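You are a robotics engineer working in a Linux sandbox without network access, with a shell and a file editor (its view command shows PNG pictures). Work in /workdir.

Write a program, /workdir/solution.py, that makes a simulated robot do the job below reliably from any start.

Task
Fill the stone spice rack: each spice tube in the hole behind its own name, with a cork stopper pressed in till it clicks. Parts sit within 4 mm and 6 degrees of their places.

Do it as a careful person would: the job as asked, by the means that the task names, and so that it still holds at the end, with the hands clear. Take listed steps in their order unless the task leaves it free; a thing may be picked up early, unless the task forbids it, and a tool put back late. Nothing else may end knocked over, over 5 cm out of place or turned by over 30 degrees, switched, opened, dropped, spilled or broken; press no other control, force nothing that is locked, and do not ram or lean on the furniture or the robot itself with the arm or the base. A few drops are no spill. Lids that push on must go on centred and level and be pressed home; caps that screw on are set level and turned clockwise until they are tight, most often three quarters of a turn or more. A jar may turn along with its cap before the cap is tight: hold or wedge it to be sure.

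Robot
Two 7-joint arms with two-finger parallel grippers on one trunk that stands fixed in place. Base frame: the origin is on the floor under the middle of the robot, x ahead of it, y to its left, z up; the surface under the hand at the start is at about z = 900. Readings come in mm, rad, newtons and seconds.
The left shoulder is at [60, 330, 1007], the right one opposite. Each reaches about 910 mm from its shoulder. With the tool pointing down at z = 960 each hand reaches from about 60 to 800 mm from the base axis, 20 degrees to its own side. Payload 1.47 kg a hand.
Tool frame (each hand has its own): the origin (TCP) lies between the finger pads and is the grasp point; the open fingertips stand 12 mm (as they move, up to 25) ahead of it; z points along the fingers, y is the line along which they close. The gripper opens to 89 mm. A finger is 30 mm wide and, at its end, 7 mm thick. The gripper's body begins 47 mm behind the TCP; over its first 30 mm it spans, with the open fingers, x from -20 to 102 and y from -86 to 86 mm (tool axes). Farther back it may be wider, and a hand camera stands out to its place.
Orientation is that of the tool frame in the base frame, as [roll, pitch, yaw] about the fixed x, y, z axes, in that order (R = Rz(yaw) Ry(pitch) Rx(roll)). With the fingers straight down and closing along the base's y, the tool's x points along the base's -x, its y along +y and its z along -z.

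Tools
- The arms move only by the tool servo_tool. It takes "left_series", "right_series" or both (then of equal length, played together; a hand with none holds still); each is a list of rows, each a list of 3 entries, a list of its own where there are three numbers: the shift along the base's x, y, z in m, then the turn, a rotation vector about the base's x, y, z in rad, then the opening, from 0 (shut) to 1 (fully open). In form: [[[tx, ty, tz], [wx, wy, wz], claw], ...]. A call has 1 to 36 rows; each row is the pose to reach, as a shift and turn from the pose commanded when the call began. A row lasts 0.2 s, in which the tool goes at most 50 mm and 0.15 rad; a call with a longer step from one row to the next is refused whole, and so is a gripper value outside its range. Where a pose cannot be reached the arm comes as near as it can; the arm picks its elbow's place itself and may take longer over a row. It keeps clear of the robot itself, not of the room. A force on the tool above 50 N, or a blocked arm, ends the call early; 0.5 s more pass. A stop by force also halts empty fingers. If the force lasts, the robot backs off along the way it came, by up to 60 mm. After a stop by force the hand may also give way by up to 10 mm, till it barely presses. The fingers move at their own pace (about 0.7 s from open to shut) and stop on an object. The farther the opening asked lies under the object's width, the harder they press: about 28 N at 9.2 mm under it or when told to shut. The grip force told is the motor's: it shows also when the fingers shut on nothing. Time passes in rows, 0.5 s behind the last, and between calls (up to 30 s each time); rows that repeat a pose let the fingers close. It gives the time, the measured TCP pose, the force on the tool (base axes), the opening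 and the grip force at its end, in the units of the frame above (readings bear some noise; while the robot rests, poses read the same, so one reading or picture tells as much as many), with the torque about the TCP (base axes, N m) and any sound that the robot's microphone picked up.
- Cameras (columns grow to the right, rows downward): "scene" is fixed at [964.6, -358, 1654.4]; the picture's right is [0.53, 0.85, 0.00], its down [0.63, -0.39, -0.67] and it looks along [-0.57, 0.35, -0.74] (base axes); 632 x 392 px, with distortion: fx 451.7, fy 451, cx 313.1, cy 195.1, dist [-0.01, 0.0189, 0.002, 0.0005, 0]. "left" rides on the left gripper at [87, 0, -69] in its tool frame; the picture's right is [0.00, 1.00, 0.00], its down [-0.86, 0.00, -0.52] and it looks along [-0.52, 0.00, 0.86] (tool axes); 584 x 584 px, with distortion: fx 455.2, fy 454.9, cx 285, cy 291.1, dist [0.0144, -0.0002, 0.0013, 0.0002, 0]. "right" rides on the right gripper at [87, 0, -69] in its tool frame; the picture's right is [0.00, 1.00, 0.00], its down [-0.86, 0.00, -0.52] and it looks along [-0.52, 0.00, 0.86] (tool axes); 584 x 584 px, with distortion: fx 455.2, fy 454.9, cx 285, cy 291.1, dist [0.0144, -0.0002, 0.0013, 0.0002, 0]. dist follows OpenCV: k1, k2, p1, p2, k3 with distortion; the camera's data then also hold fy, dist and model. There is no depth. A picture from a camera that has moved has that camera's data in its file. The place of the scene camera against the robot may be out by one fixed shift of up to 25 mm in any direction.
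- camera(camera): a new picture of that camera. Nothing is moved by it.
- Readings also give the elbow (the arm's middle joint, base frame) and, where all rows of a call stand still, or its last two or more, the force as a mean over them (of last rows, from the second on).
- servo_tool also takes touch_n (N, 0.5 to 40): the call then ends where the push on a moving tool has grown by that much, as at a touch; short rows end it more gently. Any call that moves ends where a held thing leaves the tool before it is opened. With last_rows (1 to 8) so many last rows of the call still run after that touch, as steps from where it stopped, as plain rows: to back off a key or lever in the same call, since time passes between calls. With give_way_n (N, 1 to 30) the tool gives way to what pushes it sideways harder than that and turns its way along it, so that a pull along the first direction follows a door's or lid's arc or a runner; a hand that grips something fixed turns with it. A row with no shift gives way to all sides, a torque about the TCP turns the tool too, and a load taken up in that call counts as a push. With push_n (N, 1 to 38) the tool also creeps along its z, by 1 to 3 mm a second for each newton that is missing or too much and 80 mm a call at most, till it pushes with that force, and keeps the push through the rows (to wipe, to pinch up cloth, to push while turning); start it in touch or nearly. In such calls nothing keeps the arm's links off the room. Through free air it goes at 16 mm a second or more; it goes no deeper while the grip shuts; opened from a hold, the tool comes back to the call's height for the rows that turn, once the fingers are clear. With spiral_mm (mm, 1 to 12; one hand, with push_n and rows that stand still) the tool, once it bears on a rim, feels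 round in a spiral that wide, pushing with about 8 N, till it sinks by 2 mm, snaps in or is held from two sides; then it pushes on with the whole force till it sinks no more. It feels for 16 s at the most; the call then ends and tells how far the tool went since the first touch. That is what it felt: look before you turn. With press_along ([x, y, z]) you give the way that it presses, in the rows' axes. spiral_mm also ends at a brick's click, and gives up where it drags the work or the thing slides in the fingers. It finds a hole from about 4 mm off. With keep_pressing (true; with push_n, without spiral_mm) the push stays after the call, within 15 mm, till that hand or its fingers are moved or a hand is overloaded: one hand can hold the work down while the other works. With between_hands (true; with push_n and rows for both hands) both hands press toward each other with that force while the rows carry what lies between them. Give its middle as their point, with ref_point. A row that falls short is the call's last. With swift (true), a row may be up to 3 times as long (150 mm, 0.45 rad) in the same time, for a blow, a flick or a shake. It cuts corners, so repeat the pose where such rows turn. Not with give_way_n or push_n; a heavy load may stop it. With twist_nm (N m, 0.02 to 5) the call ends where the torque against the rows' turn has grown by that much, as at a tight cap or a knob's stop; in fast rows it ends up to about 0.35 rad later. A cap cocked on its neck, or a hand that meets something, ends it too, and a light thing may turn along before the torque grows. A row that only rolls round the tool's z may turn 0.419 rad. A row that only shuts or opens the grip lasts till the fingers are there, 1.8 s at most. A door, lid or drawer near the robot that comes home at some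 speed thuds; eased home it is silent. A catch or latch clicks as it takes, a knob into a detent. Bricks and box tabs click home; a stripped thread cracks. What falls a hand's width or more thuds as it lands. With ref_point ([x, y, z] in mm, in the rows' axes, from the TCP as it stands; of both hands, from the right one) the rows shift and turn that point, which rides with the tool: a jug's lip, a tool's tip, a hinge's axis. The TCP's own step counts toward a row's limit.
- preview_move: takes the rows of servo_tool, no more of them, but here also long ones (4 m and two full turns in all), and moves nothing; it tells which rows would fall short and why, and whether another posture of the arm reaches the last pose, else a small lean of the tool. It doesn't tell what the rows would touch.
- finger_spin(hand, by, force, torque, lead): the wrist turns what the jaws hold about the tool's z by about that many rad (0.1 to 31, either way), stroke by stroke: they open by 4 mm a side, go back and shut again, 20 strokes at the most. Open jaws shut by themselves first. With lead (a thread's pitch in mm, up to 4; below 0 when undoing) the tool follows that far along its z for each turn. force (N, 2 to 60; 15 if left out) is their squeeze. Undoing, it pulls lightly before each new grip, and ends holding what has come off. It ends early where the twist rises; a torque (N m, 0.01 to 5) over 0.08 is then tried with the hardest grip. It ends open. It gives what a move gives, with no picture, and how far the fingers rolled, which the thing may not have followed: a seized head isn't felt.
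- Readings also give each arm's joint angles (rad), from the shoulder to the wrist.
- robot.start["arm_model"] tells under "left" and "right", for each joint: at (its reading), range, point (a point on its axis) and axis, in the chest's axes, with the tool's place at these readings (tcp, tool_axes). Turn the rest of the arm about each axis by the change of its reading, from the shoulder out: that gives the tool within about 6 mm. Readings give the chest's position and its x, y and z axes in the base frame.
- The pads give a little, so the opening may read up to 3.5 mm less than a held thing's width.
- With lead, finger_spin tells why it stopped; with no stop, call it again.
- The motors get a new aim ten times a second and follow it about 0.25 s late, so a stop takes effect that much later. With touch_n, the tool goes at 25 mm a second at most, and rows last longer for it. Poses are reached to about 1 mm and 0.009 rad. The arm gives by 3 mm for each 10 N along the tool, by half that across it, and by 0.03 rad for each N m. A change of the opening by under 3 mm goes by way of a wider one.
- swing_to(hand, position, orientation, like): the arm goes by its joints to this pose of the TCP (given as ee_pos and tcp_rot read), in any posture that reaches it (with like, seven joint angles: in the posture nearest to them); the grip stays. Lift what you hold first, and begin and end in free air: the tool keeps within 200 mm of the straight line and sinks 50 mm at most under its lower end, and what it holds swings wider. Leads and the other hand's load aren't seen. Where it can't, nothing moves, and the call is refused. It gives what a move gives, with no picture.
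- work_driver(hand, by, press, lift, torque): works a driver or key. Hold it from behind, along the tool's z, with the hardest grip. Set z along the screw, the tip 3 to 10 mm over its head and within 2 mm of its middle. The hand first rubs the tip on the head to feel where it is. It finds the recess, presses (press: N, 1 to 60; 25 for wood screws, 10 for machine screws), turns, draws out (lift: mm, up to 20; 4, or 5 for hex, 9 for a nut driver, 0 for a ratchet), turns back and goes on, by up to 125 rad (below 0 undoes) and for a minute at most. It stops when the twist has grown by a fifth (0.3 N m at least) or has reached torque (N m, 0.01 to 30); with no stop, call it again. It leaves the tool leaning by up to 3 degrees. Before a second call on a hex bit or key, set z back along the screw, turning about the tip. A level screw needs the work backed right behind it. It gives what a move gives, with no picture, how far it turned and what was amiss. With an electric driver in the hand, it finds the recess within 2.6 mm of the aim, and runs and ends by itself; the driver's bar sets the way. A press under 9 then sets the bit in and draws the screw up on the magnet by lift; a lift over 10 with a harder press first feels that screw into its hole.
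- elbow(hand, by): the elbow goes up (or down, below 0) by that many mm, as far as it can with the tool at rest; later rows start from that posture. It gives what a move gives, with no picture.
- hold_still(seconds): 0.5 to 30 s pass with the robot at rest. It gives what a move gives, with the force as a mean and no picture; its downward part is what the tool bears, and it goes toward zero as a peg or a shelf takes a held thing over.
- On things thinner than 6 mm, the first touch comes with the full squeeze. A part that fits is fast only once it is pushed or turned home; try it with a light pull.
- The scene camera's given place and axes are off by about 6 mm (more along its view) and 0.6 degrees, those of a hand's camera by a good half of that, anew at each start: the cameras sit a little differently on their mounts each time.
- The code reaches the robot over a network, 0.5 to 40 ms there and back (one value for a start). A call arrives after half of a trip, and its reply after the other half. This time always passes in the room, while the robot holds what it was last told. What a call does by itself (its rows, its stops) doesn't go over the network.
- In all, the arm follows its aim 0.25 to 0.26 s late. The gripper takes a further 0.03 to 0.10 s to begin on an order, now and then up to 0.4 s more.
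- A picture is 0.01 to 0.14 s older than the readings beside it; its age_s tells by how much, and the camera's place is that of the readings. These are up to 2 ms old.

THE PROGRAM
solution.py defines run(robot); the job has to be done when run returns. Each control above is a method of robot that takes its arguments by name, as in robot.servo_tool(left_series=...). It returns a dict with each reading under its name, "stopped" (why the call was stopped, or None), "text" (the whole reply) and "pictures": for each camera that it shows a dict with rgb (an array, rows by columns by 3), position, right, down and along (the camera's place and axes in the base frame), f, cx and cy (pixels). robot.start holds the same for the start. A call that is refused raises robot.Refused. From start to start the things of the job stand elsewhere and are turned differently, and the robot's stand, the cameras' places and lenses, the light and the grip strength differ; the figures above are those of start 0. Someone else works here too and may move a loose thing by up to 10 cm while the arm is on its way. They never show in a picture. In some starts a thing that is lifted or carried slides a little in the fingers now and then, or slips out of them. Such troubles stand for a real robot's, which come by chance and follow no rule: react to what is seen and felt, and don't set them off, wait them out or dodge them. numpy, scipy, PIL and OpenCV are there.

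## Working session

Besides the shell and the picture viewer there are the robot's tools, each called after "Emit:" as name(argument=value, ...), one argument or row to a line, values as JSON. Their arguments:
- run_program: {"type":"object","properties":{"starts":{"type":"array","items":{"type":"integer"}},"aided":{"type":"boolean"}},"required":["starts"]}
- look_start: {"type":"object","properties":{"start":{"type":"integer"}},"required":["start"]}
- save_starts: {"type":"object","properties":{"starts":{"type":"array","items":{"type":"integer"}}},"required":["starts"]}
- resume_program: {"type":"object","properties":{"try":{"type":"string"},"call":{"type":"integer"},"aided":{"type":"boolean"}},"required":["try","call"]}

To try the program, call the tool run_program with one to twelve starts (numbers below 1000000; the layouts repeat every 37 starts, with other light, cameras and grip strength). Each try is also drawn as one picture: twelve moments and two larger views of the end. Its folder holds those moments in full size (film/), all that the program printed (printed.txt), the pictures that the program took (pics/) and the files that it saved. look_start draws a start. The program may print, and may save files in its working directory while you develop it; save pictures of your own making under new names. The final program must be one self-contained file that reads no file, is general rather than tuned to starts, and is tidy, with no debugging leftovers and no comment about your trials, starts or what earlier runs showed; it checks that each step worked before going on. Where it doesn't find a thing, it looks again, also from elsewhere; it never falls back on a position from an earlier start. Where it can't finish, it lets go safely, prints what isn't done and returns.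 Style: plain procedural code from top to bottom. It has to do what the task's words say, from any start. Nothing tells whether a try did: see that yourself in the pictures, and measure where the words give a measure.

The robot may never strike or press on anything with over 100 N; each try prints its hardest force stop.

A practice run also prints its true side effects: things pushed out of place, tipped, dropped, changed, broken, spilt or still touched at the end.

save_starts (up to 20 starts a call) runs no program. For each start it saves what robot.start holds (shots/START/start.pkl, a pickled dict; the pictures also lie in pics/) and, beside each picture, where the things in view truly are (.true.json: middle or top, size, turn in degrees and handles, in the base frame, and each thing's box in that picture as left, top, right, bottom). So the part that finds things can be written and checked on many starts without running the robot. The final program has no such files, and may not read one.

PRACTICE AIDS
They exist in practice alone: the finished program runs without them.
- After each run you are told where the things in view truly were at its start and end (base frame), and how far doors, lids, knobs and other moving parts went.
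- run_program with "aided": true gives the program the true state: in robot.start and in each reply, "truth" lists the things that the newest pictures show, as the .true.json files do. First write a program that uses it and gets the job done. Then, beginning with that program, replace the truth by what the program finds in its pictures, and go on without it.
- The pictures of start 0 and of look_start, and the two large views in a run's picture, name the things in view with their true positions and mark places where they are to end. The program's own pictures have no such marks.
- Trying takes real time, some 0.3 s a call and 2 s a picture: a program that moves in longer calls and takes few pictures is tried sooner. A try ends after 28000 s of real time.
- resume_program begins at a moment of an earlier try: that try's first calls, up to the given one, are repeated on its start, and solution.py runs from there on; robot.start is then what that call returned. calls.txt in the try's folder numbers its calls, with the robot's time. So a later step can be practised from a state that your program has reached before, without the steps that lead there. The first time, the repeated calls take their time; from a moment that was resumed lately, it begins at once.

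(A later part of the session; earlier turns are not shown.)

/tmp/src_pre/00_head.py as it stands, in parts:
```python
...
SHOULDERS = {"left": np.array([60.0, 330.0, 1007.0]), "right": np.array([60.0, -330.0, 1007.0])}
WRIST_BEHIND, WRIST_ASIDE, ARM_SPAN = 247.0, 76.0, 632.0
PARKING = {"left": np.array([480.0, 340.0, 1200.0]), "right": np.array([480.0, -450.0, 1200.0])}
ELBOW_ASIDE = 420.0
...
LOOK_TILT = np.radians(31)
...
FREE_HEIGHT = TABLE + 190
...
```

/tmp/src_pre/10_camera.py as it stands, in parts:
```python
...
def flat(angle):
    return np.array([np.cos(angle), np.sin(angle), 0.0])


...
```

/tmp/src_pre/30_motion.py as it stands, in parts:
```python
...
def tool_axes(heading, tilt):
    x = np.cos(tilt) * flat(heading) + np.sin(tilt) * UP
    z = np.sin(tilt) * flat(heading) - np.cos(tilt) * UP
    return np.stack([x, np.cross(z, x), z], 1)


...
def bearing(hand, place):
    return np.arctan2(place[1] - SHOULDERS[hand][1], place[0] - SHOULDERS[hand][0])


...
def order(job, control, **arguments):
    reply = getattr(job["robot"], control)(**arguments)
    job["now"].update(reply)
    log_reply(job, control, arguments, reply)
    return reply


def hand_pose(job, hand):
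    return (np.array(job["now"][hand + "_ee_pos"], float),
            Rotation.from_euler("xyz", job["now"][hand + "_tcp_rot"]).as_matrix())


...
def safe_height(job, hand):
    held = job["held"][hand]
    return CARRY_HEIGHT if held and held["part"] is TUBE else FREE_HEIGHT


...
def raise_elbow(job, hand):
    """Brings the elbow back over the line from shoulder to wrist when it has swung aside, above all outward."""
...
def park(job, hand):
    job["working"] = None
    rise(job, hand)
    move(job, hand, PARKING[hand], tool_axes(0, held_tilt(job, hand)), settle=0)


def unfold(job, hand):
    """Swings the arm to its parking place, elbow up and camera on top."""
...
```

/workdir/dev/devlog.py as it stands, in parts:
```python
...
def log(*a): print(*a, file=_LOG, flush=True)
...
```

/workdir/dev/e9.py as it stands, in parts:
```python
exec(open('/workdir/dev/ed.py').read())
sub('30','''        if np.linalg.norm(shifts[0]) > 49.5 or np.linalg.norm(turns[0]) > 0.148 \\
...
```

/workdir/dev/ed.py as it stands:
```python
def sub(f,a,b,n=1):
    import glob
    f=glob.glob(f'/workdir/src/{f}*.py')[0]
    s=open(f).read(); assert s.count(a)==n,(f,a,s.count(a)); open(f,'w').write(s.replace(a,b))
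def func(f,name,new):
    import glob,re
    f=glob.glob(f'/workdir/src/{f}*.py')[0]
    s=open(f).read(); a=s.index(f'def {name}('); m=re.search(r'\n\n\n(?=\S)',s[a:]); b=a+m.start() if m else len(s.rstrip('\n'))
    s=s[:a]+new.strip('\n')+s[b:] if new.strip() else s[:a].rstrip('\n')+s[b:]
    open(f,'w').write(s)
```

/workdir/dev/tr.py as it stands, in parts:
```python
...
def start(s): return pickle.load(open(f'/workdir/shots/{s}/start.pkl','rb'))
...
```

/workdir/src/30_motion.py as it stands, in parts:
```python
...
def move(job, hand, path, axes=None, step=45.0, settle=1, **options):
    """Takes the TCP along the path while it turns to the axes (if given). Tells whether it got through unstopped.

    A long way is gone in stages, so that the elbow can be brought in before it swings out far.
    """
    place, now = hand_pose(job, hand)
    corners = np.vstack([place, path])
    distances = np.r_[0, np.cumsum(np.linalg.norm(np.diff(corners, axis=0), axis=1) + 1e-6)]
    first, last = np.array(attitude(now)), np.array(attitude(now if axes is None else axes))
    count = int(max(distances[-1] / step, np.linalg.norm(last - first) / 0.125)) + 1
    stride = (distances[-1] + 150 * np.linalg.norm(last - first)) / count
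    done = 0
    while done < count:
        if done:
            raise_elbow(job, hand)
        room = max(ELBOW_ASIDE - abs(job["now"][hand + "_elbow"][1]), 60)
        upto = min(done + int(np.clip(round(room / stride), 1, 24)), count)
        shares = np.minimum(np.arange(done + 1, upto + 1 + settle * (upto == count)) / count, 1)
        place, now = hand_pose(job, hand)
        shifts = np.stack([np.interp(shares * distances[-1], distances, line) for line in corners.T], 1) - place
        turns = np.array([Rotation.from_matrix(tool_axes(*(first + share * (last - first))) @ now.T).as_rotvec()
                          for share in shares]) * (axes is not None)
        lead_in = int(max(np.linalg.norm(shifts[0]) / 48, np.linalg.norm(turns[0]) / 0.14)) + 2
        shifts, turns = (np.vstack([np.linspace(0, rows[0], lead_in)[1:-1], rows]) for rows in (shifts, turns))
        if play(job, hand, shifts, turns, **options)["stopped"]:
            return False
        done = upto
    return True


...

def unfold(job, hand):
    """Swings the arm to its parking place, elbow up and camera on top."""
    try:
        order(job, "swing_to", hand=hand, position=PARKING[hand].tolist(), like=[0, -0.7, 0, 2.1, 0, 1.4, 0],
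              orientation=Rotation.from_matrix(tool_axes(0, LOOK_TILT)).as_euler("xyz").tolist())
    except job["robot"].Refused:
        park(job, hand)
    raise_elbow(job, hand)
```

```bash
cd /workdir && cat src/60_handling.py; cat dev/t39.py; ls -la /tmp/t39*; ps aux | grep python | head
```

```text
# ---------------------------------------------------------------- handling the parts


def refit(view, thing, slack):
    """The foot of a thing that the view shows within this distance of its known place, or None."""
    radius, _, top, _ = thing["part"]["band"]
    grid = level_grid(thing["foot"], slack + radius + 6, 0.8, thing["foot"][2] + top)
    score = ring_map([view], grid, radius) * (np.linalg.norm((grid - thing["foot"])[..., :2], axis=-1) < slack)
    starts = [thing["foot"]] + [place - top * UP for place in peaks(score, grid, 0.2, 3, 2)]
    foot, share = max((fit_standing([view], thing["part"]["band"], start) for start in starts), key=lambda fit: fit[1])
    log("refit", thing.get("name"), foot - thing["foot"], round(share, 2))
    clear = share > (0.45 if thing["part"] is TUBE else 0.55)
    return foot if clear and np.linalg.norm(foot - thing["foot"]) < slack else None


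def is_that_tube(job, view, tube):
    """Whether the label and the spice in view may be those of this tube."""
    names = [other["name"] for other in standing(job, TUBE)]
    costs = name_costs(view, tube["foot"], [other["foot"] for other in standing(job, TUBE) if other is not tube], names)
    log("is_that_tube", costs[names.index(tube["name"])] - costs.min())
    return costs[names.index(tube["name"])] < costs.min() + 9


def close_on(job, hand, thing, place, axes):
    """Goes down to this pose and shuts the fingers on the part."""
    part = thing["part"]
    reach(job, hand, way_up(hand, place, axes, hand_pose(job, hand)[0][2])[-2::-1], axes, step=5, touch_n=4)
    set_gap(job, hand, 0)
    if abs(finger_gap(job, hand) - 2 * part["radius"] + 1) > 3:
        set_gap(job, hand, part["open"])
        lose(job, thing, "the fingers did not close on the part")


def take(job, hand, thing, tilt, heading):
    """Grips a standing part from above and lifts it."""
    part, axes = thing["part"], tool_axes(heading, tilt)
    grip = axes @ foot_in_tool(part, tilt)
    job["gap"][hand], job["trying"] = part["open"], (thing["foot"], heading)
    travel(job, hand, thing["foot"] - grip, axes)
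    for above in (55,) if part is TUBE else (150, 55):
        reach(job, hand, way_up(hand, thing["foot"] - grip + above * UP, axes, hand_pose(job, hand)[0][2])[::-1],
              axes, touch_n=4)
        view = look(job, hand)
        if above > 100:
            note_corks(job, view, thing["foot"], 130)
        foot = refit(view, thing, 6 if part is TUBE else 12)
        if foot is None or (part is TUBE and not is_that_tube(job, view, thing)):
            lose(job, thing, "a part is no longer where it was")
        thing["foot"] = foot
        log_truth(job, thing.get("name", "cork"), foot)
    close_on(job, hand, thing, foot - grip, axes)
    note_hold(job, hand, thing, look(job, hand))
    rise(job, hand)


def foot_to(job, hand, foot, heading):
    """The TCP's place and axes that have the held part upright with its foot here."""
    axes = tool_axes(heading, held_tilt(job, hand))
    return foot - axes @ job["held"][hand]["foot"], axes


def come_down(job, hand, foot, heading):
    place, axes = foot_to(job, hand, foot, heading)
    path = way_up(hand, place, axes, safe_height(job, hand))[::-1]
    travel(job, hand, path[0], axes)
    reach(job, hand, path, axes, touch_n=4)


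def hover_over_hole(job, hand, hole):
    """Brings the held part just over its hole, looking at the rack and at the part on the way; gives the heading."""
    part = job["held"][hand]["part"]
    for _ in range(5):
        seat, tilt = hole_place(job["rack"], hole, part["seat"]), held_tilt(job, hand)
        heading = putting_heading(job, hand, seat, obstacles(job, in_hole(job, TUBE, hole)))
        if heading is None:
            raise Setback("the hand can't get to the hole with this grip")
        job["trying"] = (seat, heading)
        aim = on_body(job["rack"], 0.7 * HOLES[hole] - (0, 15), RACK_TOP) - 25 * flat(heading)
        view = look_at(job, hand, aim, safe_height(job, hand), heading)
        see_held(job, hand, view)
        if check_rack(job, view) is None:
            find_rack(job, hand)
        if np.linalg.norm(hole_place(job["rack"], hole, seat[2]) - seat) > 5 or abs(held_tilt(job, hand) - tilt) > 0.06:
            continue
        come_down(job, hand, hole_place(job["rack"], hole, mouth_height(part) + 18), heading)
        view = look(job, hand)
        see_held(job, hand, view)
        if check_rack(job, view, trust=3.0) is not None or not shows_rack(job, view):
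            log_truth(job, "rack", job["rack"])
            return heading
    raise Setback("the rack could not be made out from close by")


def mouth_height(part):
    """The height of the opening that a part goes into."""
    return RACK_TOP if part is TUBE else HOLE_FLOOR + TUBE["height"]


def foot_height(job, hand):
    return held_pose(job, hand)[0][2]


def lower(job, hand, z, force):
    """Lowers the held part straight down until its foot is at this height or it meets this force; tells if it did."""
    way = z - foot_height(job, hand)
    shifts = np.linspace(0, way, min(int(abs(way) / 2.5), 35) + 2)[1:, None] * UP
    reply = play(job, hand, shifts, 0 * shifts, touch_n=force)
    check_hold(job, hand)
    log("lower", round(foot_height(job, hand), 1))
    return bool(reply["stopped"])


def feel_for_opening(job, hand):
    stay(job, hand, push_n=8, spiral_mm=5, press_along=[0, 0, -1])
    check_hold(job, hand)
    log("spiral", round(foot_height(job, hand), 1))


def insert(job, hand, hole, heading):
    """Puts the held part into its opening, feeling for it if need be. Tells whether it went home."""
    part = job["held"][hand]["part"]
    mouth = mouth_height(part)
    reach(job, hand, *foot_to(job, hand, hole_place(job["rack"], hole, mouth + 6) + DEV_MISS(), heading), settle=2, touch_n=4)
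    job["clicked"] = False
    lower(job, hand, part["seat"] - 6, 3)
    if foot_height(job, hand) > mouth - 8 and not job["clicked"]:
        feel_for_opening(job, hand)
    for force in part["pushes"]:
        high = foot_height(job, hand) - part["seat"]
        if high < mouth - 8 - part["seat"] and (high > 2.5 if part is TUBE else force == 7 or not job["clicked"]):
            lower(job, hand, part["seat"] - min(force, 14), force)
    high = foot_height(job, hand) - part["seat"]
    return -9 < high < 8 if part is TUBE else job["clicked"]


def let_go(job, hand, foot, hole):
    held = job["held"][hand]
    set_gap(job, hand, held["part"]["loose"])
    job["held"][hand] = None
    held["thing"].update(foot=foot, hole=hole)
    rise(job, hand)


def is_seated(job, hand, thing):
    """Whether a look from beside the row shows the part upright in its place."""
    aside = 75 * flat(job["rack"][2] + np.pi / 2)
    aside *= np.sign(aside @ (SHOULDERS[hand] - thing["foot"]) + 1e-9)
    for side in (1, -1, 1):
        view = look_at(job, hand, thing["foot"] + side * aside, FREE_HEIGHT, attitude(hand_pose(job, hand)[1])[0])
        moved = check_rack(job, view) is None
        foot, share = fit_standing([view], thing["part"]["band"], thing["foot"])
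        log("is_seated", foot - thing["foot"], round(share, 2))
        if share > 0.6 and np.linalg.norm(foot - thing["foot"]) < 3:
            return True
        if moved:
            find_rack(job, hand)
    return False


def seat(job, hand, hole):
    """Seats the held tube in this hole, or presses the held cork into the tube there."""
    thing = job["held"][hand]["thing"]
    for _ in range(3):
        if insert(job, hand, hole, hover_over_hole(job, hand, hole)):
            let_go(job, hand, hole_place(job["rack"], hole, thing["part"]["seat"]), hole)
            if not is_seated(job, hand, thing):
                lose(job, thing, "a part does not sit where it was put")
            return
        job["balked"].append(job["trying"])
        rise(job, hand)
    set_down(job, hand, free_spots(job))
    if thing["part"] is CORK and not is_seated(job, hand, in_hole(job, TUBE, hole)):
        lose(job, in_hole(job, TUBE, hole), "a tube is not in its hole")
    lose(job, thing, "a part would not go in")


def set_down(job, hand, spots):
    """Puts the held part on the table at the first of the spots that the hand can get to."""
    for spot in spots:
        heading = putting_heading(job, hand, spot, obstacles(job))
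        if heading is None:
            continue
        job["trying"] = (spot, heading)
        come_down(job, hand, spot + 45 * UP, heading)
        if "skin" in job["held"][hand]:
            see_held(job, hand, look(job, hand))
        reach(job, hand, *foot_to(job, hand, spot + 14 * UP, heading), step=5, touch_n=4)
        if lower(job, hand, TABLE - 25, 3) and foot_height(job, hand) < TABLE + 8:
            let_go(job, hand, at_height(held_pose(job, hand)[0], TABLE), None)
            return
        rise(job, hand)
    raise Setback("there is no place to put the part down")


def turn_up(job, thing, foot, axis, plan):
    """Takes a fallen part, turns it toward upright and puts it down. Tells whether it was turned all the way."""
    part, (hand, heading, tilt, turn) = thing["part"], plan
    along = part["grip"] if turn else part["height"] / 2
    middle, axes = foot + along * axis, tool_axes(heading, tilt)
    grip, lean, up = low_grip(middle[2] - TABLE, tilt), np.arccos(axis[2]) - abs(turn), UP @ tool_axes(0, tilt + turn)
    thing["foot"], job["gap"][hand], job["trying"] = middle, part["open"] + 10, (middle, heading)
    travel(job, hand, middle - axes @ grip, axes)
    close_on(job, hand, thing, middle - axes @ grip, axes)
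    depths = [(along - end) * np.cos(lean) + radius * np.sin(lean)
              for radius, *ends, _ in pieces(thing) for end in ends]
    fingertips = ((grip - hand_points(2 * part["radius"])) @ up).max() + 1
    job["held"][hand] = {"thing": thing, "part": part, "foot": grip - max(*depths, fingertips) * up, "axis": up}
    spots = free_spots(job)
    if not turn:
        spots.sort(key=lambda spot: turning_cost(job, hand, at_height(spot, middle[2]), axis @ axes))
    set_down(job, hand, spots)
    return lean < 0.1


def recover(job, thing):
    """Searches for a part that is missing and stands it up if it has fallen; a tube may have dropped into its hole."""
    part, name = thing["part"], thing.get("name")
    if part is TUBE:
        hole = job["names"].index(name)
        thing.update(foot=hole_place(job["rack"], hole, HOLE_FLOOR), hole=hole)
        if is_seated(job, hand_for(thing["foot"]), thing):
            job["things"].append(thing)
            return
    last_place = job["lost"]["foot"] if job["lost"] else at_height(job["rack"], TABLE)
    thing.update(foot=job["lying"].pop(name, [last_place])[0], hole=None)
    for _ in range(5):
        pose = find_fallen(job, thing, thing["foot"])
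        if pose is None:
            return
        foot, axis = pose
        if axis[2] > 0.9:
            job["things"].append({**thing, "foot": foot})
            return
        plans = turning_plans(job, part, foot, axis) or shifting_plans(job, part, foot, axis)
        if not plans:
            job["lying"][name] = [foot + along * axis for along in np.arange(7, part["height"], 13)]
            return
        if turn_up(job, thing, foot, axis, cheapest(plans)) and part is TUBE:
            job["things"].append(thing)
            find_tubes(job)
            return
exec(open('/workdir/dev/lib.py').read())
import re,sys
cv2.setNumThreads(1)
from multiprocessing import Pool
def log(*a): LOG.append(a)
C=[]
for d in sorted(glob.glob('/workdir/runs/01[4-8]*')):
    run=d.split('/')[-1]
    try: L=open(d+'/log.txt').read().split('\n')
    except: continue
    pic=0;blk=[]
    for l in L+['']:
        if l.startswith('fit_resting'):
            n=[float(x) for x in re.findall(r'-?\d+\.?\d*',l)]; blk.append(n)
        else:
            if blk:
                if any(abs(b[5]-np.pi/2)>0.01 for b in blk):
                    b=max(blk,key=lambda b:b[0]+b[1]); C.append((run,pic,np.array([b[2],b[3],915.]),b[0],b[1]))
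                blk=[]
            if l.startswith('  PIC'): pic=int(l.split()[1])
print(len(C))
def one(c):
    global LOG; LOG=[]
    run,pic,place,l0,s0=c
    J=[lj(run,k) for k in (pic-1,pic)]; job=J[0][0]
    for k in ('lying',): job.setdefault(k,{})
    fit_resting([without(x[2],job,standing(job),rack=True) for x in J],{'part':CORK},place)
    L=sorted(LOG,key=lambda a:-a[1]-a[2]); b=L[0]; a=leaning(b[3][2],b[4]); c=b[3][:2]+a[:2]*(13.5-band_height(CORK))
    T=[t for t in J[1][0]['truth'] if 'cork' in t['name'] and t['centre'][2]<925]
    t=min(T,key=lambda t:np.linalg.norm(c-t['centre'][:2])) if T else None
    e=np.linalg.norm(c-t['centre'][:2]) if t else 999
    return run,pic,place,e,(t["tilt"] if e<25 else -1),np.degrees(b[4]),b[1],b[2],l0,s0,LOG,T
o=Pool(2).map(one,C)
pickle.dump(o,open('/tmp/t39.pkl','wb'))
for x in sorted(o,key=lambda x:(x[4],x[6]+x[7])): print(f"{x[0][:3]}/{x[0][9:]}/{x[1]} {x[2][:2].round()} e{x[3]:.1f} t{x[4]}>{x[5]:.0f} {x[6]:.2f}+{x[7]:.2f} was {x[8]}+{x[9]}")
-rw-r--r-- 1 agent agent     4 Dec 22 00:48 /tmp/t39.out
-rw-r--r-- 1 agent agent 33808 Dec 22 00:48 /tmp/t39.pkl
agent     8744  0.0  0.0   4320  2652 ?        S    00:51   0:00 grep python
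```

```bash
cd /workdir && cat /tmp/t3.py; sed -n 1,200p dev/build.py | head -120; grep -n "^def " src/10_camera.py src/15_shapes.py src/20_rack.py; sed -n 30,50p runs/017_start300/log.txt 2>/dev/null | cut -c1-260; ls runs | tail -40 | tr '\n' ' '
```

```text
import glob,re,numpy as np,json
for run in ['016_start194','016_start202','017_start205','017_start211','017_start222','018_start300']:
    f=f'runs/{run}/log.txt'; R=[]
    for i,l in enumerate(open(f)):
        m=re.match(r'  #(\d+) t[\d.]+ (\w+) l .*?(\[[^]]*\]) (\[[^]]*\]) F .* g ([\d.]+) el \[([^]]*)\] q \[([^]]*)\]',l)
        if m: R.append((int(m[1]),m[2],' '.join(m[3].split()),' '.join(m[4].split()),m[5],[int(x) for x in m[6].split()],' '.join(m[7].split()[:4])))
    k=max(range(2,len(R)),key=lambda k:R[k][5][1]); print(run)
    for r in R[k-4:k+3]: print('   ',*r)
W={}
for s in range(37):
    T=[t for f in glob.glob(f'shots/{s}/pics/*.true.json') for t in json.load(open(f)).get('things',[])] if isinstance(json.load(open(glob.glob(f'shots/{s}/pics/*.true.json')[0])),dict) else [t for f in glob.glob(f'shots/{s}/pics/*.true.json') for t in json.load(open(f))]
    W[s]=sorted({(t['centre'][0],t['centre'][1]) for t in T if 'stock pot' in t['name']})
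print(W)
import sys,glob,re
src='\n\n'.join(open(f).read().rstrip('\n')+'\n' for f in sorted(glob.glob('/workdir/src/*.py')))
if 'final' in sys.argv:
    src='\n'.join(l for l in src.split('\n') if not re.match(r'\s*log(_\w+)?\(',l)).replace(' + DEV_MISS()','')
else:
    src+=open('/workdir/dev/devlog.py').read()+'\n'.join(a for a in sys.argv[1:] if '=' in a)+'\n'
compile(src,'solution.py','exec'); open('/workdir/solution.py','w').write(src); print(src.count('\n'),'lines')
src/10_camera.py:4:def flat(angle):
src/10_camera.py:8:def at_height(point, z):
src/10_camera.py:12:def wrap(angle):
src/10_camera.py:16:def make_view(picture, mount=np.zeros(6), gap=None):
src/10_camera.py:33:def remount(view, mount):
src/10_camera.py:39:def project(view, points):
src/10_camera.py:51:def onto_plane(view, pixels, z):
src/10_camera.py:58:def read_pixels(image, pixels):
src/10_camera.py:65:def sample(view, layer, points):
src/10_camera.py:69:def level_grid(middle, span, step, z):
src/10_camera.py:75:def blank_out(view, corners, margin=3):
src/10_camera.py:82:def mask_fingers(view, gap):
src/10_camera.py:92:def find_edges(view, points, normals, reach, sign=0):
src/10_camera.py:107:def shifted_sum(layer, offsets, step):
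src/10_camera.py:118:def tint(rgb):
src/10_camera.py:124:def like_label(rgb, name):
src/10_camera.py:131:def colour_gap(seen, wanted):
src/15_shapes.py:4:def unit(vector):
src/15_shapes.py:8:def flat_ring(count):
src/15_shapes.py:13:def ring_map(views, grid, radius, faint=0.04):
src/15_shapes.py:35:def peaks(score, grid, least, apart, count):
src/15_shapes.py:45:def band_outline(eye, foot, axis, radius, low, high, bevel):
src/15_shapes.py:68:def outline_score(view, points, across):
src/15_shapes.py:77:def fit_outline(views, shape, pose_of, start, reaches, spread):
src/15_shapes.py:106:def fit_standing(views, shape, foot, reaches=(2.0, 1.0, 0.7), rise=0.01):
src/20_rack.py:4:def on_body(pose, local, z):
src/20_rack.py:10:def hole_place(pose, hole, z=RACK_TOP):
src/20_rack.py:14:def rack_outline(empty_holes):
src/20_rack.py:32:def search_rack(view, middle, span, names=None):
src/20_rack.py:64:def rack_misses(view, pose, marks):
src/20_rack.py:71:def fit_rack(view, start, empty_holes, trust=0.0):
src/20_rack.py:98:def label_colours(view, pose):
src/20_rack.py:109:def read_labels(views, pose):
src/20_rack.py:121:def overhang(view, pose):
src/20_rack.py:129:def solve_mount(sightings, pose):
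015_start104 015_start109 015_start111 015_start4 016_start194 016_start195 016_start196 016_start197 016_start199 016_start201 016_start202 016_start204 016_start209 016_start210 016_start216 016_start217 017_start198 017_start205 017_start211 017_start213 017_start214 017_start215 017_start219 017_start220 017_start221 017_start222 017_start226 017_start239 018_start239 018_start300 018_start302 018_start304 018_start306 018_start308 018_start310 018_start312 018_start314 018_start316 018_start318 018_start320 
```

```bash
cd /workdir && cat dev/devlog.py | head -70; sed -n 4,12p src/20_rack.py; cat > /tmp/t4.py <<'E'
import glob,re,numpy as np
for d in sorted(glob.glob('runs/01[678]*')):
    R=[]
    for i,l in enumerate(open(d+'/log.txt')):
        m=re.match(r'  #(\d+) t[\d.]+ (\w+) l .*?(\[[^]]*\]) (\[[^]]*\]) F .* g ([\d.]+) el \[([^]]*)\] q \[([^]]*)\]',l)
        if m: R.append((int(m[1]),m[2],' '.join(m[3].split()),' '.join(m[4].split()),m[5],[int(x) for x in m[6].split()],' '.join(m[7].split()[:4])))
    k=max(range(2,len(R)),key=lambda k:R[k][5][1]); print(d[5:], 'first',R[0][5][1],R[1][5][1],'max',*R[k])
E
python /tmp/t4.py
```

```text
import pickle as _pk, time as _tm
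np.set_printoptions(suppress=True, precision=2, linewidth=220, legacy="1.25")
_LOG = open("log.txt", "w"); _N = {"pic": 0, "call": 0, "truth": {}}
_RNG = np.random.default_rng(5)
def log(*a): print(*a, file=_LOG, flush=True)
def _truth(r):
    if r.get("truth"): _N["truth"] = r["truth"]
def log_reply(job, control, arguments, r):
    _N["call"] += 1
    hand = arguments.get("hand") or ("left" if "left_series" in arguments else "right")
    p, R = hand_pose(job, hand)
    ex = [l for l in r["text"].split("\n") if not l.startswith(("left_", "right_", "chest", "time_s", "left joints", "right joints"))]
    opt = {k: v for k, v in arguments.items() if k in ("touch_n", "push_n", "by")}
    log(f"  #{_N['call']} t{r['time_s']} {control[:5]} {hand[0]}", opt or "", p, np.degrees(attitude(R)).round(1), "F", r[hand + "_ft_force"], "g", r[hand + "_finger_gap"],
        "el", np.round(r[hand + "_elbow"]).astype(int), "q", np.round(r[hand + "_joint angles"], 1), ex or "")
def log_picture(job, hand, picture):
    _N["pic"] += 1; _N["call"] += 1
    _pk.dump({k: v for k, v in job.items() if k != "robot"} | {"hand": hand, "pic": {k: v for k, v in picture.items() if k != "rgb"}, "now": {k: v for k, v in job["now"].items() if k != "pictures"}, "truth": _N["truth"]}, open(f"j{_N['pic']:03d}.pkl", "wb"))
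    log("  PIC", _N["pic"], hand, "cpu", round(_tm.process_time()))
def log_truth(job, name, places, more=""):
    T = [t for t in _N["truth"] if (name in t["name"])]
    if not T: return
    if name == "rack": log("TRUTH rack", places[:2] - T[0]["centre"][:2], round(np.degrees(wrap(places[2] - np.radians(T[0]["yaw"]))), 1)); return
    for p in np.reshape(places, (-1, 3)):
        t = min(T, key=lambda t: np.linalg.norm(p[:2] - t["centre"][:2])); log("TRUTH", name, p, p[:2] - t["centre"][:2], more)
def DEV_MISS():
    m = MISS * flat(_RNG.uniform(0, 7))
    if MISS: log("DEV_MISS", m)
    return m
MISS = 0
_run = run
def run(robot):
    cam = robot.camera
    def camera(**k):
        r = cam(**k); _truth(r); return r
    robot.camera = camera
    _run(robot)
def log_held(job, hand):
    f, a = held_pose(job, hand); part = job["held"][hand]["part"]; c = f + a * part["height"] / 2
    T = [t for t in _N["truth"] if t["name"].endswith(("tube", "stopper"))]
    if T:
        t = min(T, key=lambda t: np.linalg.norm(c - t["centre"])); e = t["centre"] - c
        log("TRUTH held", e, t["tilt"], "BIG" if np.abs(e).max() > 2.2 or t["tilt"] > 3 else "")

def log_fallen(job, thing, pose):
    c = pose[0] + pose[1] * thing["part"]["height"] / 2
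    T = [t for t in _N["truth"] if t["name"].endswith(("tube", "stopper"))]
    t = min(T, key=lambda t: np.linalg.norm(c - t["centre"])) if T else None
    log("FALLEN", thing.get("name", "cork"), c, pose[1], t and (t["name"], t["centre"], t["yaw"], t["tilt"]))
DROPS = ()
_take = take
def take(job, hand, thing, tilt, heading):
    _take(job, hand, thing, tilt, heading)
    _N["takes"] = _N.get("takes", 0) + 1
    if _N["takes"] in DROPS:
        rng = np.random.default_rng(int(thing["foot"][0]))
        p, R = hand_pose(job, hand)
        if thing["part"] is TUBE:
            s = free_spots(job)[rng.integers(2)]; travel(job, hand, s, tool_axes(bearing(hand, s), tilt))
        else:
            move(job, hand, p - UP * rng.uniform(60, 130), touch_n=4)
        d = flat(rng.uniform(0, 7)) * rng.uniform(0, 15) + UP * rng.uniform(0, 10)
        order(job, "servo_tool", **{hand + "_series": [[(d * (i + 1) / 1000).tolist(), [0, 0, 0], 0.0 if i < 1 else 0.5] for i in range(4)]})
        move(job, hand, hand_pose(job, hand)[0] + 30 * UP); stay(job, hand)
        log("DROPPED", thing.get("name", "cork"), hand_pose(job, hand)[0])
        check_hold(job, hand)
def on_body(pose, local, z):
    """Base-frame points of a thing that lies flat at pose (x, y, heading)."""
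    local = np.asarray(local, float)
    return at_height(pose, z) + local[..., :1] * flat(pose[2]) + local[..., 1:2] * flat(pose[2] + np.pi / 2)


def hole_place(pose, hole, z=RACK_TOP):
    return on_body(pose, HOLES[hole], z)

016_start194 first 284 295 max 225 servo [ 464. 221.9 1091.6] [-32.2 23.8] 35.8 [-11, 434, 1280] 0.8 -0.6 -0.5 2.3
016_start195 first 287 296 max 202 servo [ 701.6 307.3 1056.3] [-62.4 25.3] 35.4 [225, 393, 1244] -0.5 0.5 0.6 1.3
016_start196 first 284 299 max 101 elbow [ 485.9 275.3 1154.7] [26.5 33.3] 36.0 [-35, 346, 1289] 0.2 -0.5 0.1 2.2
016_start197 first 285 295 max 500 servo [ 480.2 340.2 1200.5] [ 0.2 31. ] 36.4 [-49, 380, 1280] 0.3 -0.6 -0.2 2.1
016_start199 first 284 296 max 120 servo [ 623.6 119.1 1139.3] [ 8.7 31.3] 26.8 [181, 373, 1276] -0.8 0.4 1.5 1.6
016_start201 first 283 295 max 125 servo [ 737.9 162.6 1091.7] [-24.5 31.2] 35.8 [247, 393, 1230] -0.6 0.6 1.1 1.4
016_start202 first 284 294 max 546 servo [ 487.3 229.3 1162.9] [-21.1 31.2] 36.4 [-8, 431, 1277] -2.4 0.6 2.7 2.2
016_start204 first 283 296 max 145 servo [ 525.7 135.9 1089.6] [-48.4 21.5] 35.8 [97, 410, 1291] -1.6 0.4 2.1 2.
016_start209 first 288 294 max 171 servo [ 552.9 216.4 1138.5] [-14. 30.8] 26.9 [25, 347, 1301] 0.3 -0.3 -0.1 2.1
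016_start210 first 285 295 max 187 servo [ 528.8 230.6 1169.4] [ 4.5 28.8] 32.8 [40, 413, 1290] -2.2 0.4 2.6 2.
016_start216 first 285 296 max 460 elbow [ 433. 64.9 1089. ] [-34.2 30.9] 39.4 [-22, 362, 1292] 0.5 -0.5 0.1 2.3
016_start217 first 286 294 max 263 servo [ 603.9 93. 1002.1] [-21.7 25.3] 26.7 [160, 352, 1285] -0.7 0.2 1.2 2.
017_start198 first 283 296 max 669 servo [ 479.8 340.6 1199.5] [-0.2 31. ] 35.7 [-40, 418, 1274] -2.6 0.6 2.8 2.1
017_start205 first 285 293 max 520 servo [ 530.5 94.1 1090.3] [-45.2 43. ] 29.8 [77, 436, 1287] -1.8 0.5 2.3 2.3
017_start211 first 285 294 max 535 servo [ 391.4 236.3 1091.1] [-26.1 31.1] 36.0 [-117, 422, 1228] 0.4 -0.9 -0.2 2.6
017_start213 first 288 297 max 398 servo [ 477.9 339.2 1198.9] [-0.2 31.3] 35.3 [-49, 392, 1276] 0.4 -0.6 -0.3 2.1
017_start214 first 286 297 max 149 servo [ 693.9 86.5 1089. ] [-45.7 30.8] 35.4 [244, 384, 1233] -0.5 0.6 1.2 1.4
017_start215 first 285 291 max 169 servo [ 496.4 279. 1003.3] [-6.3 36.8] 27.0 [-35, 332, 1288] 0. -0.5 0.1 2.7
017_start219 first 288 296 max 327 servo [ 509. 212.3 1166.9] [-26.5 27.1] 32.8 [19, 406, 1293] -2.3 0.4 2.7 2.
017_start220 first 287 295 max 224 servo [ 670.4 6.2 1093.2] [-57. 37.5] 26.7 [298, 412, 1165] 2.6 -1. -1.5 1.4
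017_start221 first 284 295 max 134 servo [ 509.7 308.8 1190. ] [-1.3 33.4] 32.7 [-19, 416, 1282] -2.5 0.6 2.7 2.1
017_start222 first 285 295 max 300 servo [ 351.4 53.5 1089.2] [-48.7 31. ] 32.3 [-37, 434, 1269] 0.8 -0.7 -0.1 2.5
017_start226 first 286 297 max 302 servo [ 479.8 339.1 1199.9] [ 0.1 30.7] 32.9 [-43, 407, 1278] 0.5 -0.6 -0.4 2.1
017_start239 first 283 295 max 371 servo [ 456.6 127.8 1089.3] [-65.8 31.2] 36.4 [24, 420, 1291] -2.2 0.5 2.6 2.3
018_start239 first 283 294 max 529 servo [ 703.6 377. 1241.1] [ 4.1 30.7] 0.0 [192, 368, 1271] -0.5 0.3 0.6 1.1
018_start300 first 288 294 max 473 servo [ 463.5 257.9 1176.2] [ 3.9 30.9] 32.3 [-30, 433, 1273] 0.7 -0.6 -0.3 2.2
018_start302 first 289 296 max 340 servo [ 470. 136.4 1152. ] [ 9.8 31.1] 32.6 [61, 428, 1289] 1.3 -0.5 -0.5 2.
018_start304 first 286 297 max 561 servo [ 517.6 278.7 1180.2] [20.6 20.9] 36.7 [75, 434, 1286] -1.8 0.5 2.3 1.8
018_start306 first 287 297 max 250 servo [ 702.7 309.7 1002.5] [-62.1 25.1] 35.4 [228, 396, 1245] -0.5 0.5 0.6 1.4
018_start308 first 285 296 max 260 elbow [ 467. 178.1 1165.9] [ 9.1 37.7] 45.9 [-40, 364, 1284] 0.4 -0.5 0.1 2.2
018_start310 first 284 293 max 148 servo [ 589.3 400.6 1003.5] [113.8 13. ] 35.5 [186, 378, 1272] -0.6 0.3 0.7 1.6
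018_start312 first 286 295 max 133 servo [ 737.9 167.2 1090.8] [-24.3 31.2] 35.3 [247, 397, 1229] -0.6 0.6 1.1 1.4
018_start314 first 286 297 max 301 servo [ 431.7 198.4 1091.2] [-19.5 23.1] 35.6 [-49, 393, 1279] 0.5 -0.6 -0.1 2.4
018_start316 first 288 297 max 1310 servo [ 600.1 -19.1 1090.3] [-50. 42.9] 30.1 [194, 383, 1265] -0.7 0.5 1.4 1.9
018_start318 first 285 298 max 345 servo [ 484. 295.1 1189.5] [-4.4 30.9] 32.9 [-41, 387, 1280] 0.4 -0.6 -0.2 2.1
018_start320 first 286 295 max 504 servo [ 395.7 148. 1189.3] [-28.3 31.2] 32.6 [-89, 361, 1259] 0.2 -0.7 0.2 2.2
```

```bash
cd /workdir && cat > /tmp/t5.py <<'E'
import glob,re,numpy as np,sys
for run in sys.argv[1:]:
    f=f'runs/{run}/log.txt'; R=[]
    for i,l in enumerate(open(f)):
        m=re.match(r'  #(\d+) t[\d.]+ (\w+) l .*?(\[[^]]*\]) (\[[^]]*\]) F .* g ([\d.]+) el \[([^]]*)\] q \[([^]]*)\]',l)
        if m:
            p=np.array(m[3][1:-1].split(),float); h,t=np.radians(np.array(m[4][1:-1].split(),float)); e=np.array(m[6].split(),float)
            w=p-247*np.array([np.sin(t)*np.cos(h),np.sin(t)*np.sin(h),-np.cos(t)]); S=np.array([60,330,1007.]); b=np.arctan2(*(w-S)[1::-1])
            R.append((int(m[1]),m[2],p.round().astype(int),np.degrees([h,t]).round().astype(int),m[5],e.astype(int),'aside',int((e-S)[:2]@[-np.sin(b),np.cos(b)]),'b',int(np.degrees(b)),' '.join(m[7].split()[:3])))
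    k=max(range(2,len(R)),key=lambda k:R[k][5][1]); print(run)
    for r in R[k-4:k+2]: print('   ',*r)
E
python /tmp/t5.py 016_start194 016_start202 017_start205 017_start211 017_start222 017_start239 018_start300 018_start302 018_start304 017_start198
```

```text
016_start194
    221 servo [ 446  128 1091] [ 9 29] 35.8 [  -7  367 1300] aside -13 b -39 0.6 -0.4 0.1
    222 servo [ 454  163 1089] [-5 27] 35.8 [ -17  392 1290] aside 16 b -29 0.6 -0.5 -0.1
    223 servo [ 458  191 1092] [-19  25] 35.8 [ -18  411 1282] aside 50 b -19 0.7 -0.6 -0.3
    224 elbow [ 458  191 1092] [-18  25] 35.8 [ -18  411 1283] aside 50 b -19 0.7 -0.6 -0.3
    225 servo [ 464  222 1092] [-32  24] 35.8 [ -11  434 1280] aside 90 b -9 0.8 -0.6 -0.5
    226 elbow [ 464  222 1091] [-32  24] 35.8 [ -19  407 1283] aside 62 b -9 0.6 -0.5 -0.3
016_start202
    542 elbow [ 490  118 1127] [-41  31] 36.4 [  16  374 1299] aside 25 b -20 -2.5 0.4 3.
    543 servo [ 490  154 1139] [-35  31] 36.4 [   2  391 1294] aside 40 b -17 -2.5 0.4 2.9
    544 servo [ 490  192 1151] [-28  31] 36.4 [  -3  411 1287] aside 63 b -14 -2.4 0.5 2.8
    545 elbow [ 490  191 1151] [-28  31] 36.4 [  -4  411 1286] aside 62 b -14 -2.4 0.5 2.8
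    546 servo [ 487  229 1163] [-21  31] 36.4 [  -8  431 1277] aside 87 b -10 -2.4 0.6 2.7
    547 elbow [ 487  230 1163] [-21  31] 36.4 [ -22  406 1284] aside 60 b -10 -2.5 0.6 2.8
017_start205
    516 servo [ 657 -229 1089] [-42  43] 29.8 [ 277  193 1158] aside 49 b -43 0.4 0.9 0.7
    517 servo [ 579  -30 1090] [-44  43] 29.8 [ 162  353 1285] aside 72 b -31 -0.8 0.3 1.4
    518 servo [ 546   52 1090] [-44  43] 29.8 [ 124  429 1282] aside 116 b -23 -1.4 0.5 2.
    519 elbow [ 546   52 1090] [-44  43] 29.8 [  99  400 1294] aside 79 b -23 -1.6 0.3 2.2
    520 servo [ 530   94 1090] [-45  43] 29.8 [  77  436 1287] aside 105 b -18 -1.8 0.5 2.3
    521 elbow [ 530   93 1090] [-45  43] 29.8 [  52  385 1296] aside 49 b -18 -2.2 0.3 2.6
017_start211
    531 servo [ 393  153 1039] [-26  25] 29.1 [ -68  399 1266] aside 0 b -28 0.5 -0.7 0.
    532 servo [ 393  153 1039] [-26  25] 36.0 [ -68  399 1266] aside 0 b -28 0.5 -0.7 0.
    533 servo [ 394  154 1089] [-26  25] 36.0 [ -70  397 1267] aside -2 b -28 0.5 -0.7 0.
    534 servo [ 392  197 1091] [-26  28] 36.0 [ -95  411 1248] aside 24 b -19 0.5 -0.8 -0.1
    535 servo [ 391  236 1091] [-26  31] 36.0 [-117  422 1228] aside 60 b -9 0.4 -0.9 -0.2
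    536 elbow [ 391  236 1091] [-26  31] 36.0 [-117  422 1228] aside 60 b -9 0.4 -0.9 -0.2
017_start222
    296 servo [ 394  -43 1001] [-49  27] 32.3 [  55  336 1305] aside 0 b -47 0.8 -0.2 -0.
    297 servo [ 390  -38 1082] [-49  25] 32.3 [  41  350 1305] aside 0 b -47 0.8 -0.3 0.
    298 servo [ 390  -38 1089] [-49  25] 32.3 [  40  353 1305] aside 0 b -47 0.8 -0.3 0.
    299 servo [ 363   22 1090] [-49  29] 32.3 [ -10  406 1285] aside 5 b -44 0.8 -0.5 -0.
    300 servo [ 351   54 1089] [-49  31] 32.3 [ -37  434 1269] aside 14 b -41 0.8 -0.7 -0.1
    301 servo [ 352   53 1089] [-49  31] 32.3 [ -37  434 1269] aside 14 b -41 0.8 -0.7 -0.1
017_start239
    367 servo [ 539  127 1038] [-66  25] 36.4 [  96  349 1300] aside 27 b -13 -1.9 0.1 2.2
    368 servo [ 539  125 1091] [-66  25] 36.4 [  93  359 1301] aside 36 b -13 -1.9 0.2 2.2
    369 servo [ 496  126 1091] [-66  28] 36.4 [  65  410 1294] aside 78 b -14 -2. 0.4 2.4
    370 elbow [ 496  126 1090] [-66  28] 36.4 [  57  387 1298] aside 54 b -14 -2.2 0.3 2.6
    371 servo [ 457  128 1089] [-66  31] 36.4 [  24  420 1291] aside 78 b -13 -2.2 0.5 2.6
    372 elbow [ 457  128 1089] [-66  31] 36.4 [   8  390 1294] aside 45 b -13 -2.5 0.4 2.8
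018_start300
    469 servo [ 429   94 1127] [12 31] 32.3 [  12  371 1297] aside -6 b -46 0.7 -0.4 0.
    470 servo [ 436  140 1140] [10 31] 32.3 [  -6  393 1290] aside 5 b -40 0.7 -0.5 -0.1
    471 servo [ 444  179 1147] [ 8 31] 32.3 [ -19  409 1284] aside 23 b -32 0.7 -0.6 -0.1
    472 servo [ 453  217 1165] [ 6 31] 32.3 [ -29  416 1276] aside 39 b -25 0.7 -0.6 -0.2
    473 servo [ 464  258 1176] [ 4 31] 32.3 [ -30  433 1273] aside 73 b -16 0.7 -0.6 -0.3
    474 elbow [ 464  258 1176] [ 4 31] 32.3 [ -48  394 1276] aside 31 b -16 0.5 -0.6 -0.2
018_start302
    335 servo [ 456 -104 1092] [22 31] 32.8 [  96  199 1272] aside -34 b -59 1.5 0.3 -0.6
    336 servo [ 456 -104 1091] [22 31] 32.6 [  96  199 1272] aside -34 b -59 1.5 0.3 -0.6
    338 servo [ 463  101 1138] [12 31] 32.6 [  91  420 1290] aside 87 b -42 1.6 -0.4 -0.7
    339 elbow [ 463  101 1139] [12 31] 32.6 [  71  400 1298] aside 59 b -42 1.4 -0.4 -0.5
    340 servo [ 470  136 1152] [10 31] 32.6 [  61  428 1289] aside 78 b -37 1.3 -0.5 -0.5
    341 elbow [ 469  136 1152] [10 31] 32.6 [  41  408 1294] aside 50 b -37 1.1 -0.4 -0.4
018_start304
    557 servo [676  38 941] [110 -25] 36.7 [ 217  159 1190] aside -111 b -18 -2.1 -0.8 2.1
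    558 servo [ 676   40 1089] [110 -24] 36.7 [ 231  190 1204] aside -78 b -18 -2.2 -0.7 2.1
    559 servo [ 610  138 1128] [73 -6] 36.7 [ 231  217 1223] aside -59 b -16 -2.3 -0.7 2.1
    560 servo [ 556  224 1157] [43 10] 36.7 [ 118  256 1289] aside -55 b -16 -1.7 -0.2 1.8
    561 servo [ 518  279 1180] [21 21] 36.7 [  75  434 1286] aside 104 b -12 -1.8 0.5 2.3
    833 servo [ 514  276 1181] [18 22] 36.7 [  68  434 1284] aside 103 b -12 -1.9 0.5 2.4
017_start198
    492 elbow [ 482  258 1179] [-25  20] 35.7 [   5  369 1295] aside 33 b -6 -2.7 0.4 2.9
    493 servo [ 482  298 1187] [-12  26] 35.7 [ -23  389 1290] aside 56 b -1 -2.7 0.5 2.8
    494 elbow [ 482  298 1188] [-12  26] 35.7 [ -23  389 1290] aside 56 b -1 -2.7 0.5 2.8
    495 servo [ 482  338 1201] [ 0 31] 35.7 [ -42  407 1275] aside 79 b 1 -2.6 0.6 2.8
    669 servo [ 480  341 1200] [ 0 31] 35.7 [ -40  418 1274] aside 91 b 2 -2.6 0.6 2.8
```

```bash
cd /workdir && python -c "
import pickle
s=pickle.load(open('shots/4/start.pkl','rb')); print(s.keys()); print(s['arm_model']['left']); print(s['arm_model'].keys())
"; cat /tmp/t39.out | tail -3; grep -c . runs/017_start205/calls.txt; sed -n 515,522p runs/017_start205/calls.txt | cut -c1-120
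```

```text
dict_keys(['stopped', 'text', 'time_s', 'left_ee_pos', 'left_tcp_rot', 'left_ft_force', 'left_wrist_torque', 'left_finger_gap', 'left_grasp_force', 'left_joint angles', 'left_elbow', 'right_ee_pos', 'right_tcp_rot', 'right_ft_force', 'right_wrist_torque', 'right_finger_gap', 'right_grasp_force', 'right_joint angles', 'right_elbow', 'chest position', 'chest axes', 'pictures', 'arm_model'])
{'at': [0.34627, 0.10018, 0.26634, 1.28352, -0.02688, 1.76121, -2.53527], 'range': [[-3.05433, 3.05433], [-2.02458, 2.05949], [-3.05433, 3.05433], [-0.05236, 3.15905], [-3.05433, 3.05433], [-1.65806, 3.10669], [-3.05433, 3.05433]], 'point': [[60.0, 330.0, 0.0], [60.0, 330.0, 0.0], [87.6, 320.1, 291.5], [130.3, 289.9, 286.5], [395.8, 108.4, 427.4], [395.8, 108.4, 427.4], [458.2, 65.1, 330.4]], 'axis': [[0.0, 0.0, -1.0], [0.3394, 0.9406, 0.0], [-0.0941, 0.0339, -0.995], [0.5738, 0.8185, -0.0263], [-0.8069, 0.5596, -0.1893], [0.5699, 0.8217, 0.0], [-0.0001, 0.0, 1.0]], 'slides': [False, False, False, False, False, False, False], 'tcp': [458.2, 65.1, 180.6], 'tool_axes': [[-1.0, 0.0001, -0.0001], [0.0001, 1.0, 0.0], [0.0001, 0.0, -1.0]]}
dict_keys(['left', 'right'])
203
558
515 675.3 s camera
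516 677.3 s servo_tool
517 679.1 s servo_tool
518 680.2 s servo_tool
519 681.3 s elbow
520 682.2 s servo_tool
521 683.4 s elbow
522 684.9 s servo_tool
```

```bash
cd /workdir && cat > /tmp/e1.py <<'E'
exec(open('dev/ed.py').read())
func('30','raise_elbow','''def joint_axes(job, hand):
    """A point on the axis of each of the arm's joints, and the directions of these axes."""
    model = job["robot"].start["arm_model"][hand]
    points, axes = np.add(model["point"], job["now"]["chest position"]), np.array(model["axis"])
    for k, angle in enumerate(np.subtract(job["now"][hand + "_joint angles"], model["at"])):
        turn = Rotation.from_rotvec(angle * axes[k])
        points[k:], axes[k:] = points[k] + turn.apply(points[k:] - points[k]), turn.apply(axes[k:])
    return points, axes


def swing(job, hand, place, axes, angles):
    """Takes the arm by its joints to this pose, in the posture nearest to these angles. Tells whether it went."""
    try:
        order(job, "swing_to", hand=hand, position=place.tolist(), like=list(map(float, angles)),
              orientation=Rotation.from_matrix(axes).as_euler("xyz").tolist())
    except job["robot"].Refused:
        return False
    return True


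def tuck_elbow(job, hand):
    """Swivels the elbow inward by up to 70 mm, with the tool at rest."""
    points, axes = joint_axes(job, hand)
    angles, elbow = np.array(job["now"][hand + "_joint angles"]), np.array(job["now"][hand + "_elbow"])
    swivel = np.linalg.svd(np.c_[np.cross(points, axes) / 300, axes].T)[2][-1]
    outward = swivel[:3] @ np.cross(axes[:3], elbow - points[:3])[:, 1] * np.sign(elbow[1])
    swivel *= -np.sign(outward)
    low, high = np.transpose(job["robot"].start["arm_model"][hand]["range"])
    room = np.where(swivel > 0, high - angles, angles - low) - 0.1
    amount = min(70 / (abs(outward) + 1e-6), 0.7, *(room / (np.abs(swivel) + 1e-6)))
    if amount * abs(outward) > 10:
        swing(job, hand, *hand_pose(job, hand), angles + amount * swivel)


def elbow_aside(job, hand):
    """How far the elbow has swung outward from over the line from shoulder to wrist."""
    (place, axes), elbow = hand_pose(job, hand), job["now"][hand + "_elbow"]
    across = flat(bearing(hand, place - WRIST_BEHIND * axes[:, 2]) + np.pi / 2)
    return (elbow - SHOULDERS[hand]) @ across * np.sign(SHOULDERS[hand][1])


def mind_elbow(job, hand):
    """Keeps the elbow high and close to the robot: there may be a wall beside it."""
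    height = hand_pose(job, hand)[0][2]
    if abs(elbow_aside(job, hand)) > 110 and height > FREE_HEIGHT - 60:
        order(job, "elbow", hand=hand, by=150)
    if abs(job["now"][hand + "_elbow"][1]) > ELBOW_ASIDE - 45 and elbow_aside(job, hand) > -30 \\
            and height > safe_height(job, hand) - 15:
        tuck_elbow(job, hand)
''')
func('30','unfold','''def unfold(job, hand):
    """Swings the arm to its parking place, elbow up and camera on top."""
    if not swing(job, hand, PARKING[hand], tool_axes(0, LOOK_TILT), [0, -0.7, 0, 2.1, 0, 1.4, 0]):
        park(job, hand)
    mind_elbow(job, hand)
''')
sub('30','raise_elbow(job, hand)','mind_elbow(job, hand)',2)
sub('30','room = max(ELBOW_ASIDE - abs(job["now"][hand + "_elbow"][1]), 60)','room = max(0.75 * (ELBOW_ASIDE - abs(job["now"][hand + "_elbow"][1])), 45)')
E
cat dev/ed.py; python /tmp/e1.py; grep -n "raise_elbow" src/*.py
```

```text
def sub(f,a,b,n=1):
    import glob
    f=glob.glob(f'/workdir/src/{f}*.py')[0]
    s=open(f).read(); assert s.count(a)==n,(f,a,s.count(a)); open(f,'w').write(s.replace(a,b))
def func(f,name,new):
    import glob,re
    f=glob.glob(f'/workdir/src/{f}*.py')[0]
    s=open(f).read(); a=s.index(f'def {name}('); m=re.search(r'\n\n\n(?=\S)',s[a:]); b=a+m.start() if m else len(s.rstrip('\n'))
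    s=s[:a]+new.strip('\n')+s[b:] if new.strip() else s[:a].rstrip('\n')+s[b:]
    open(f,'w').write(s)
```

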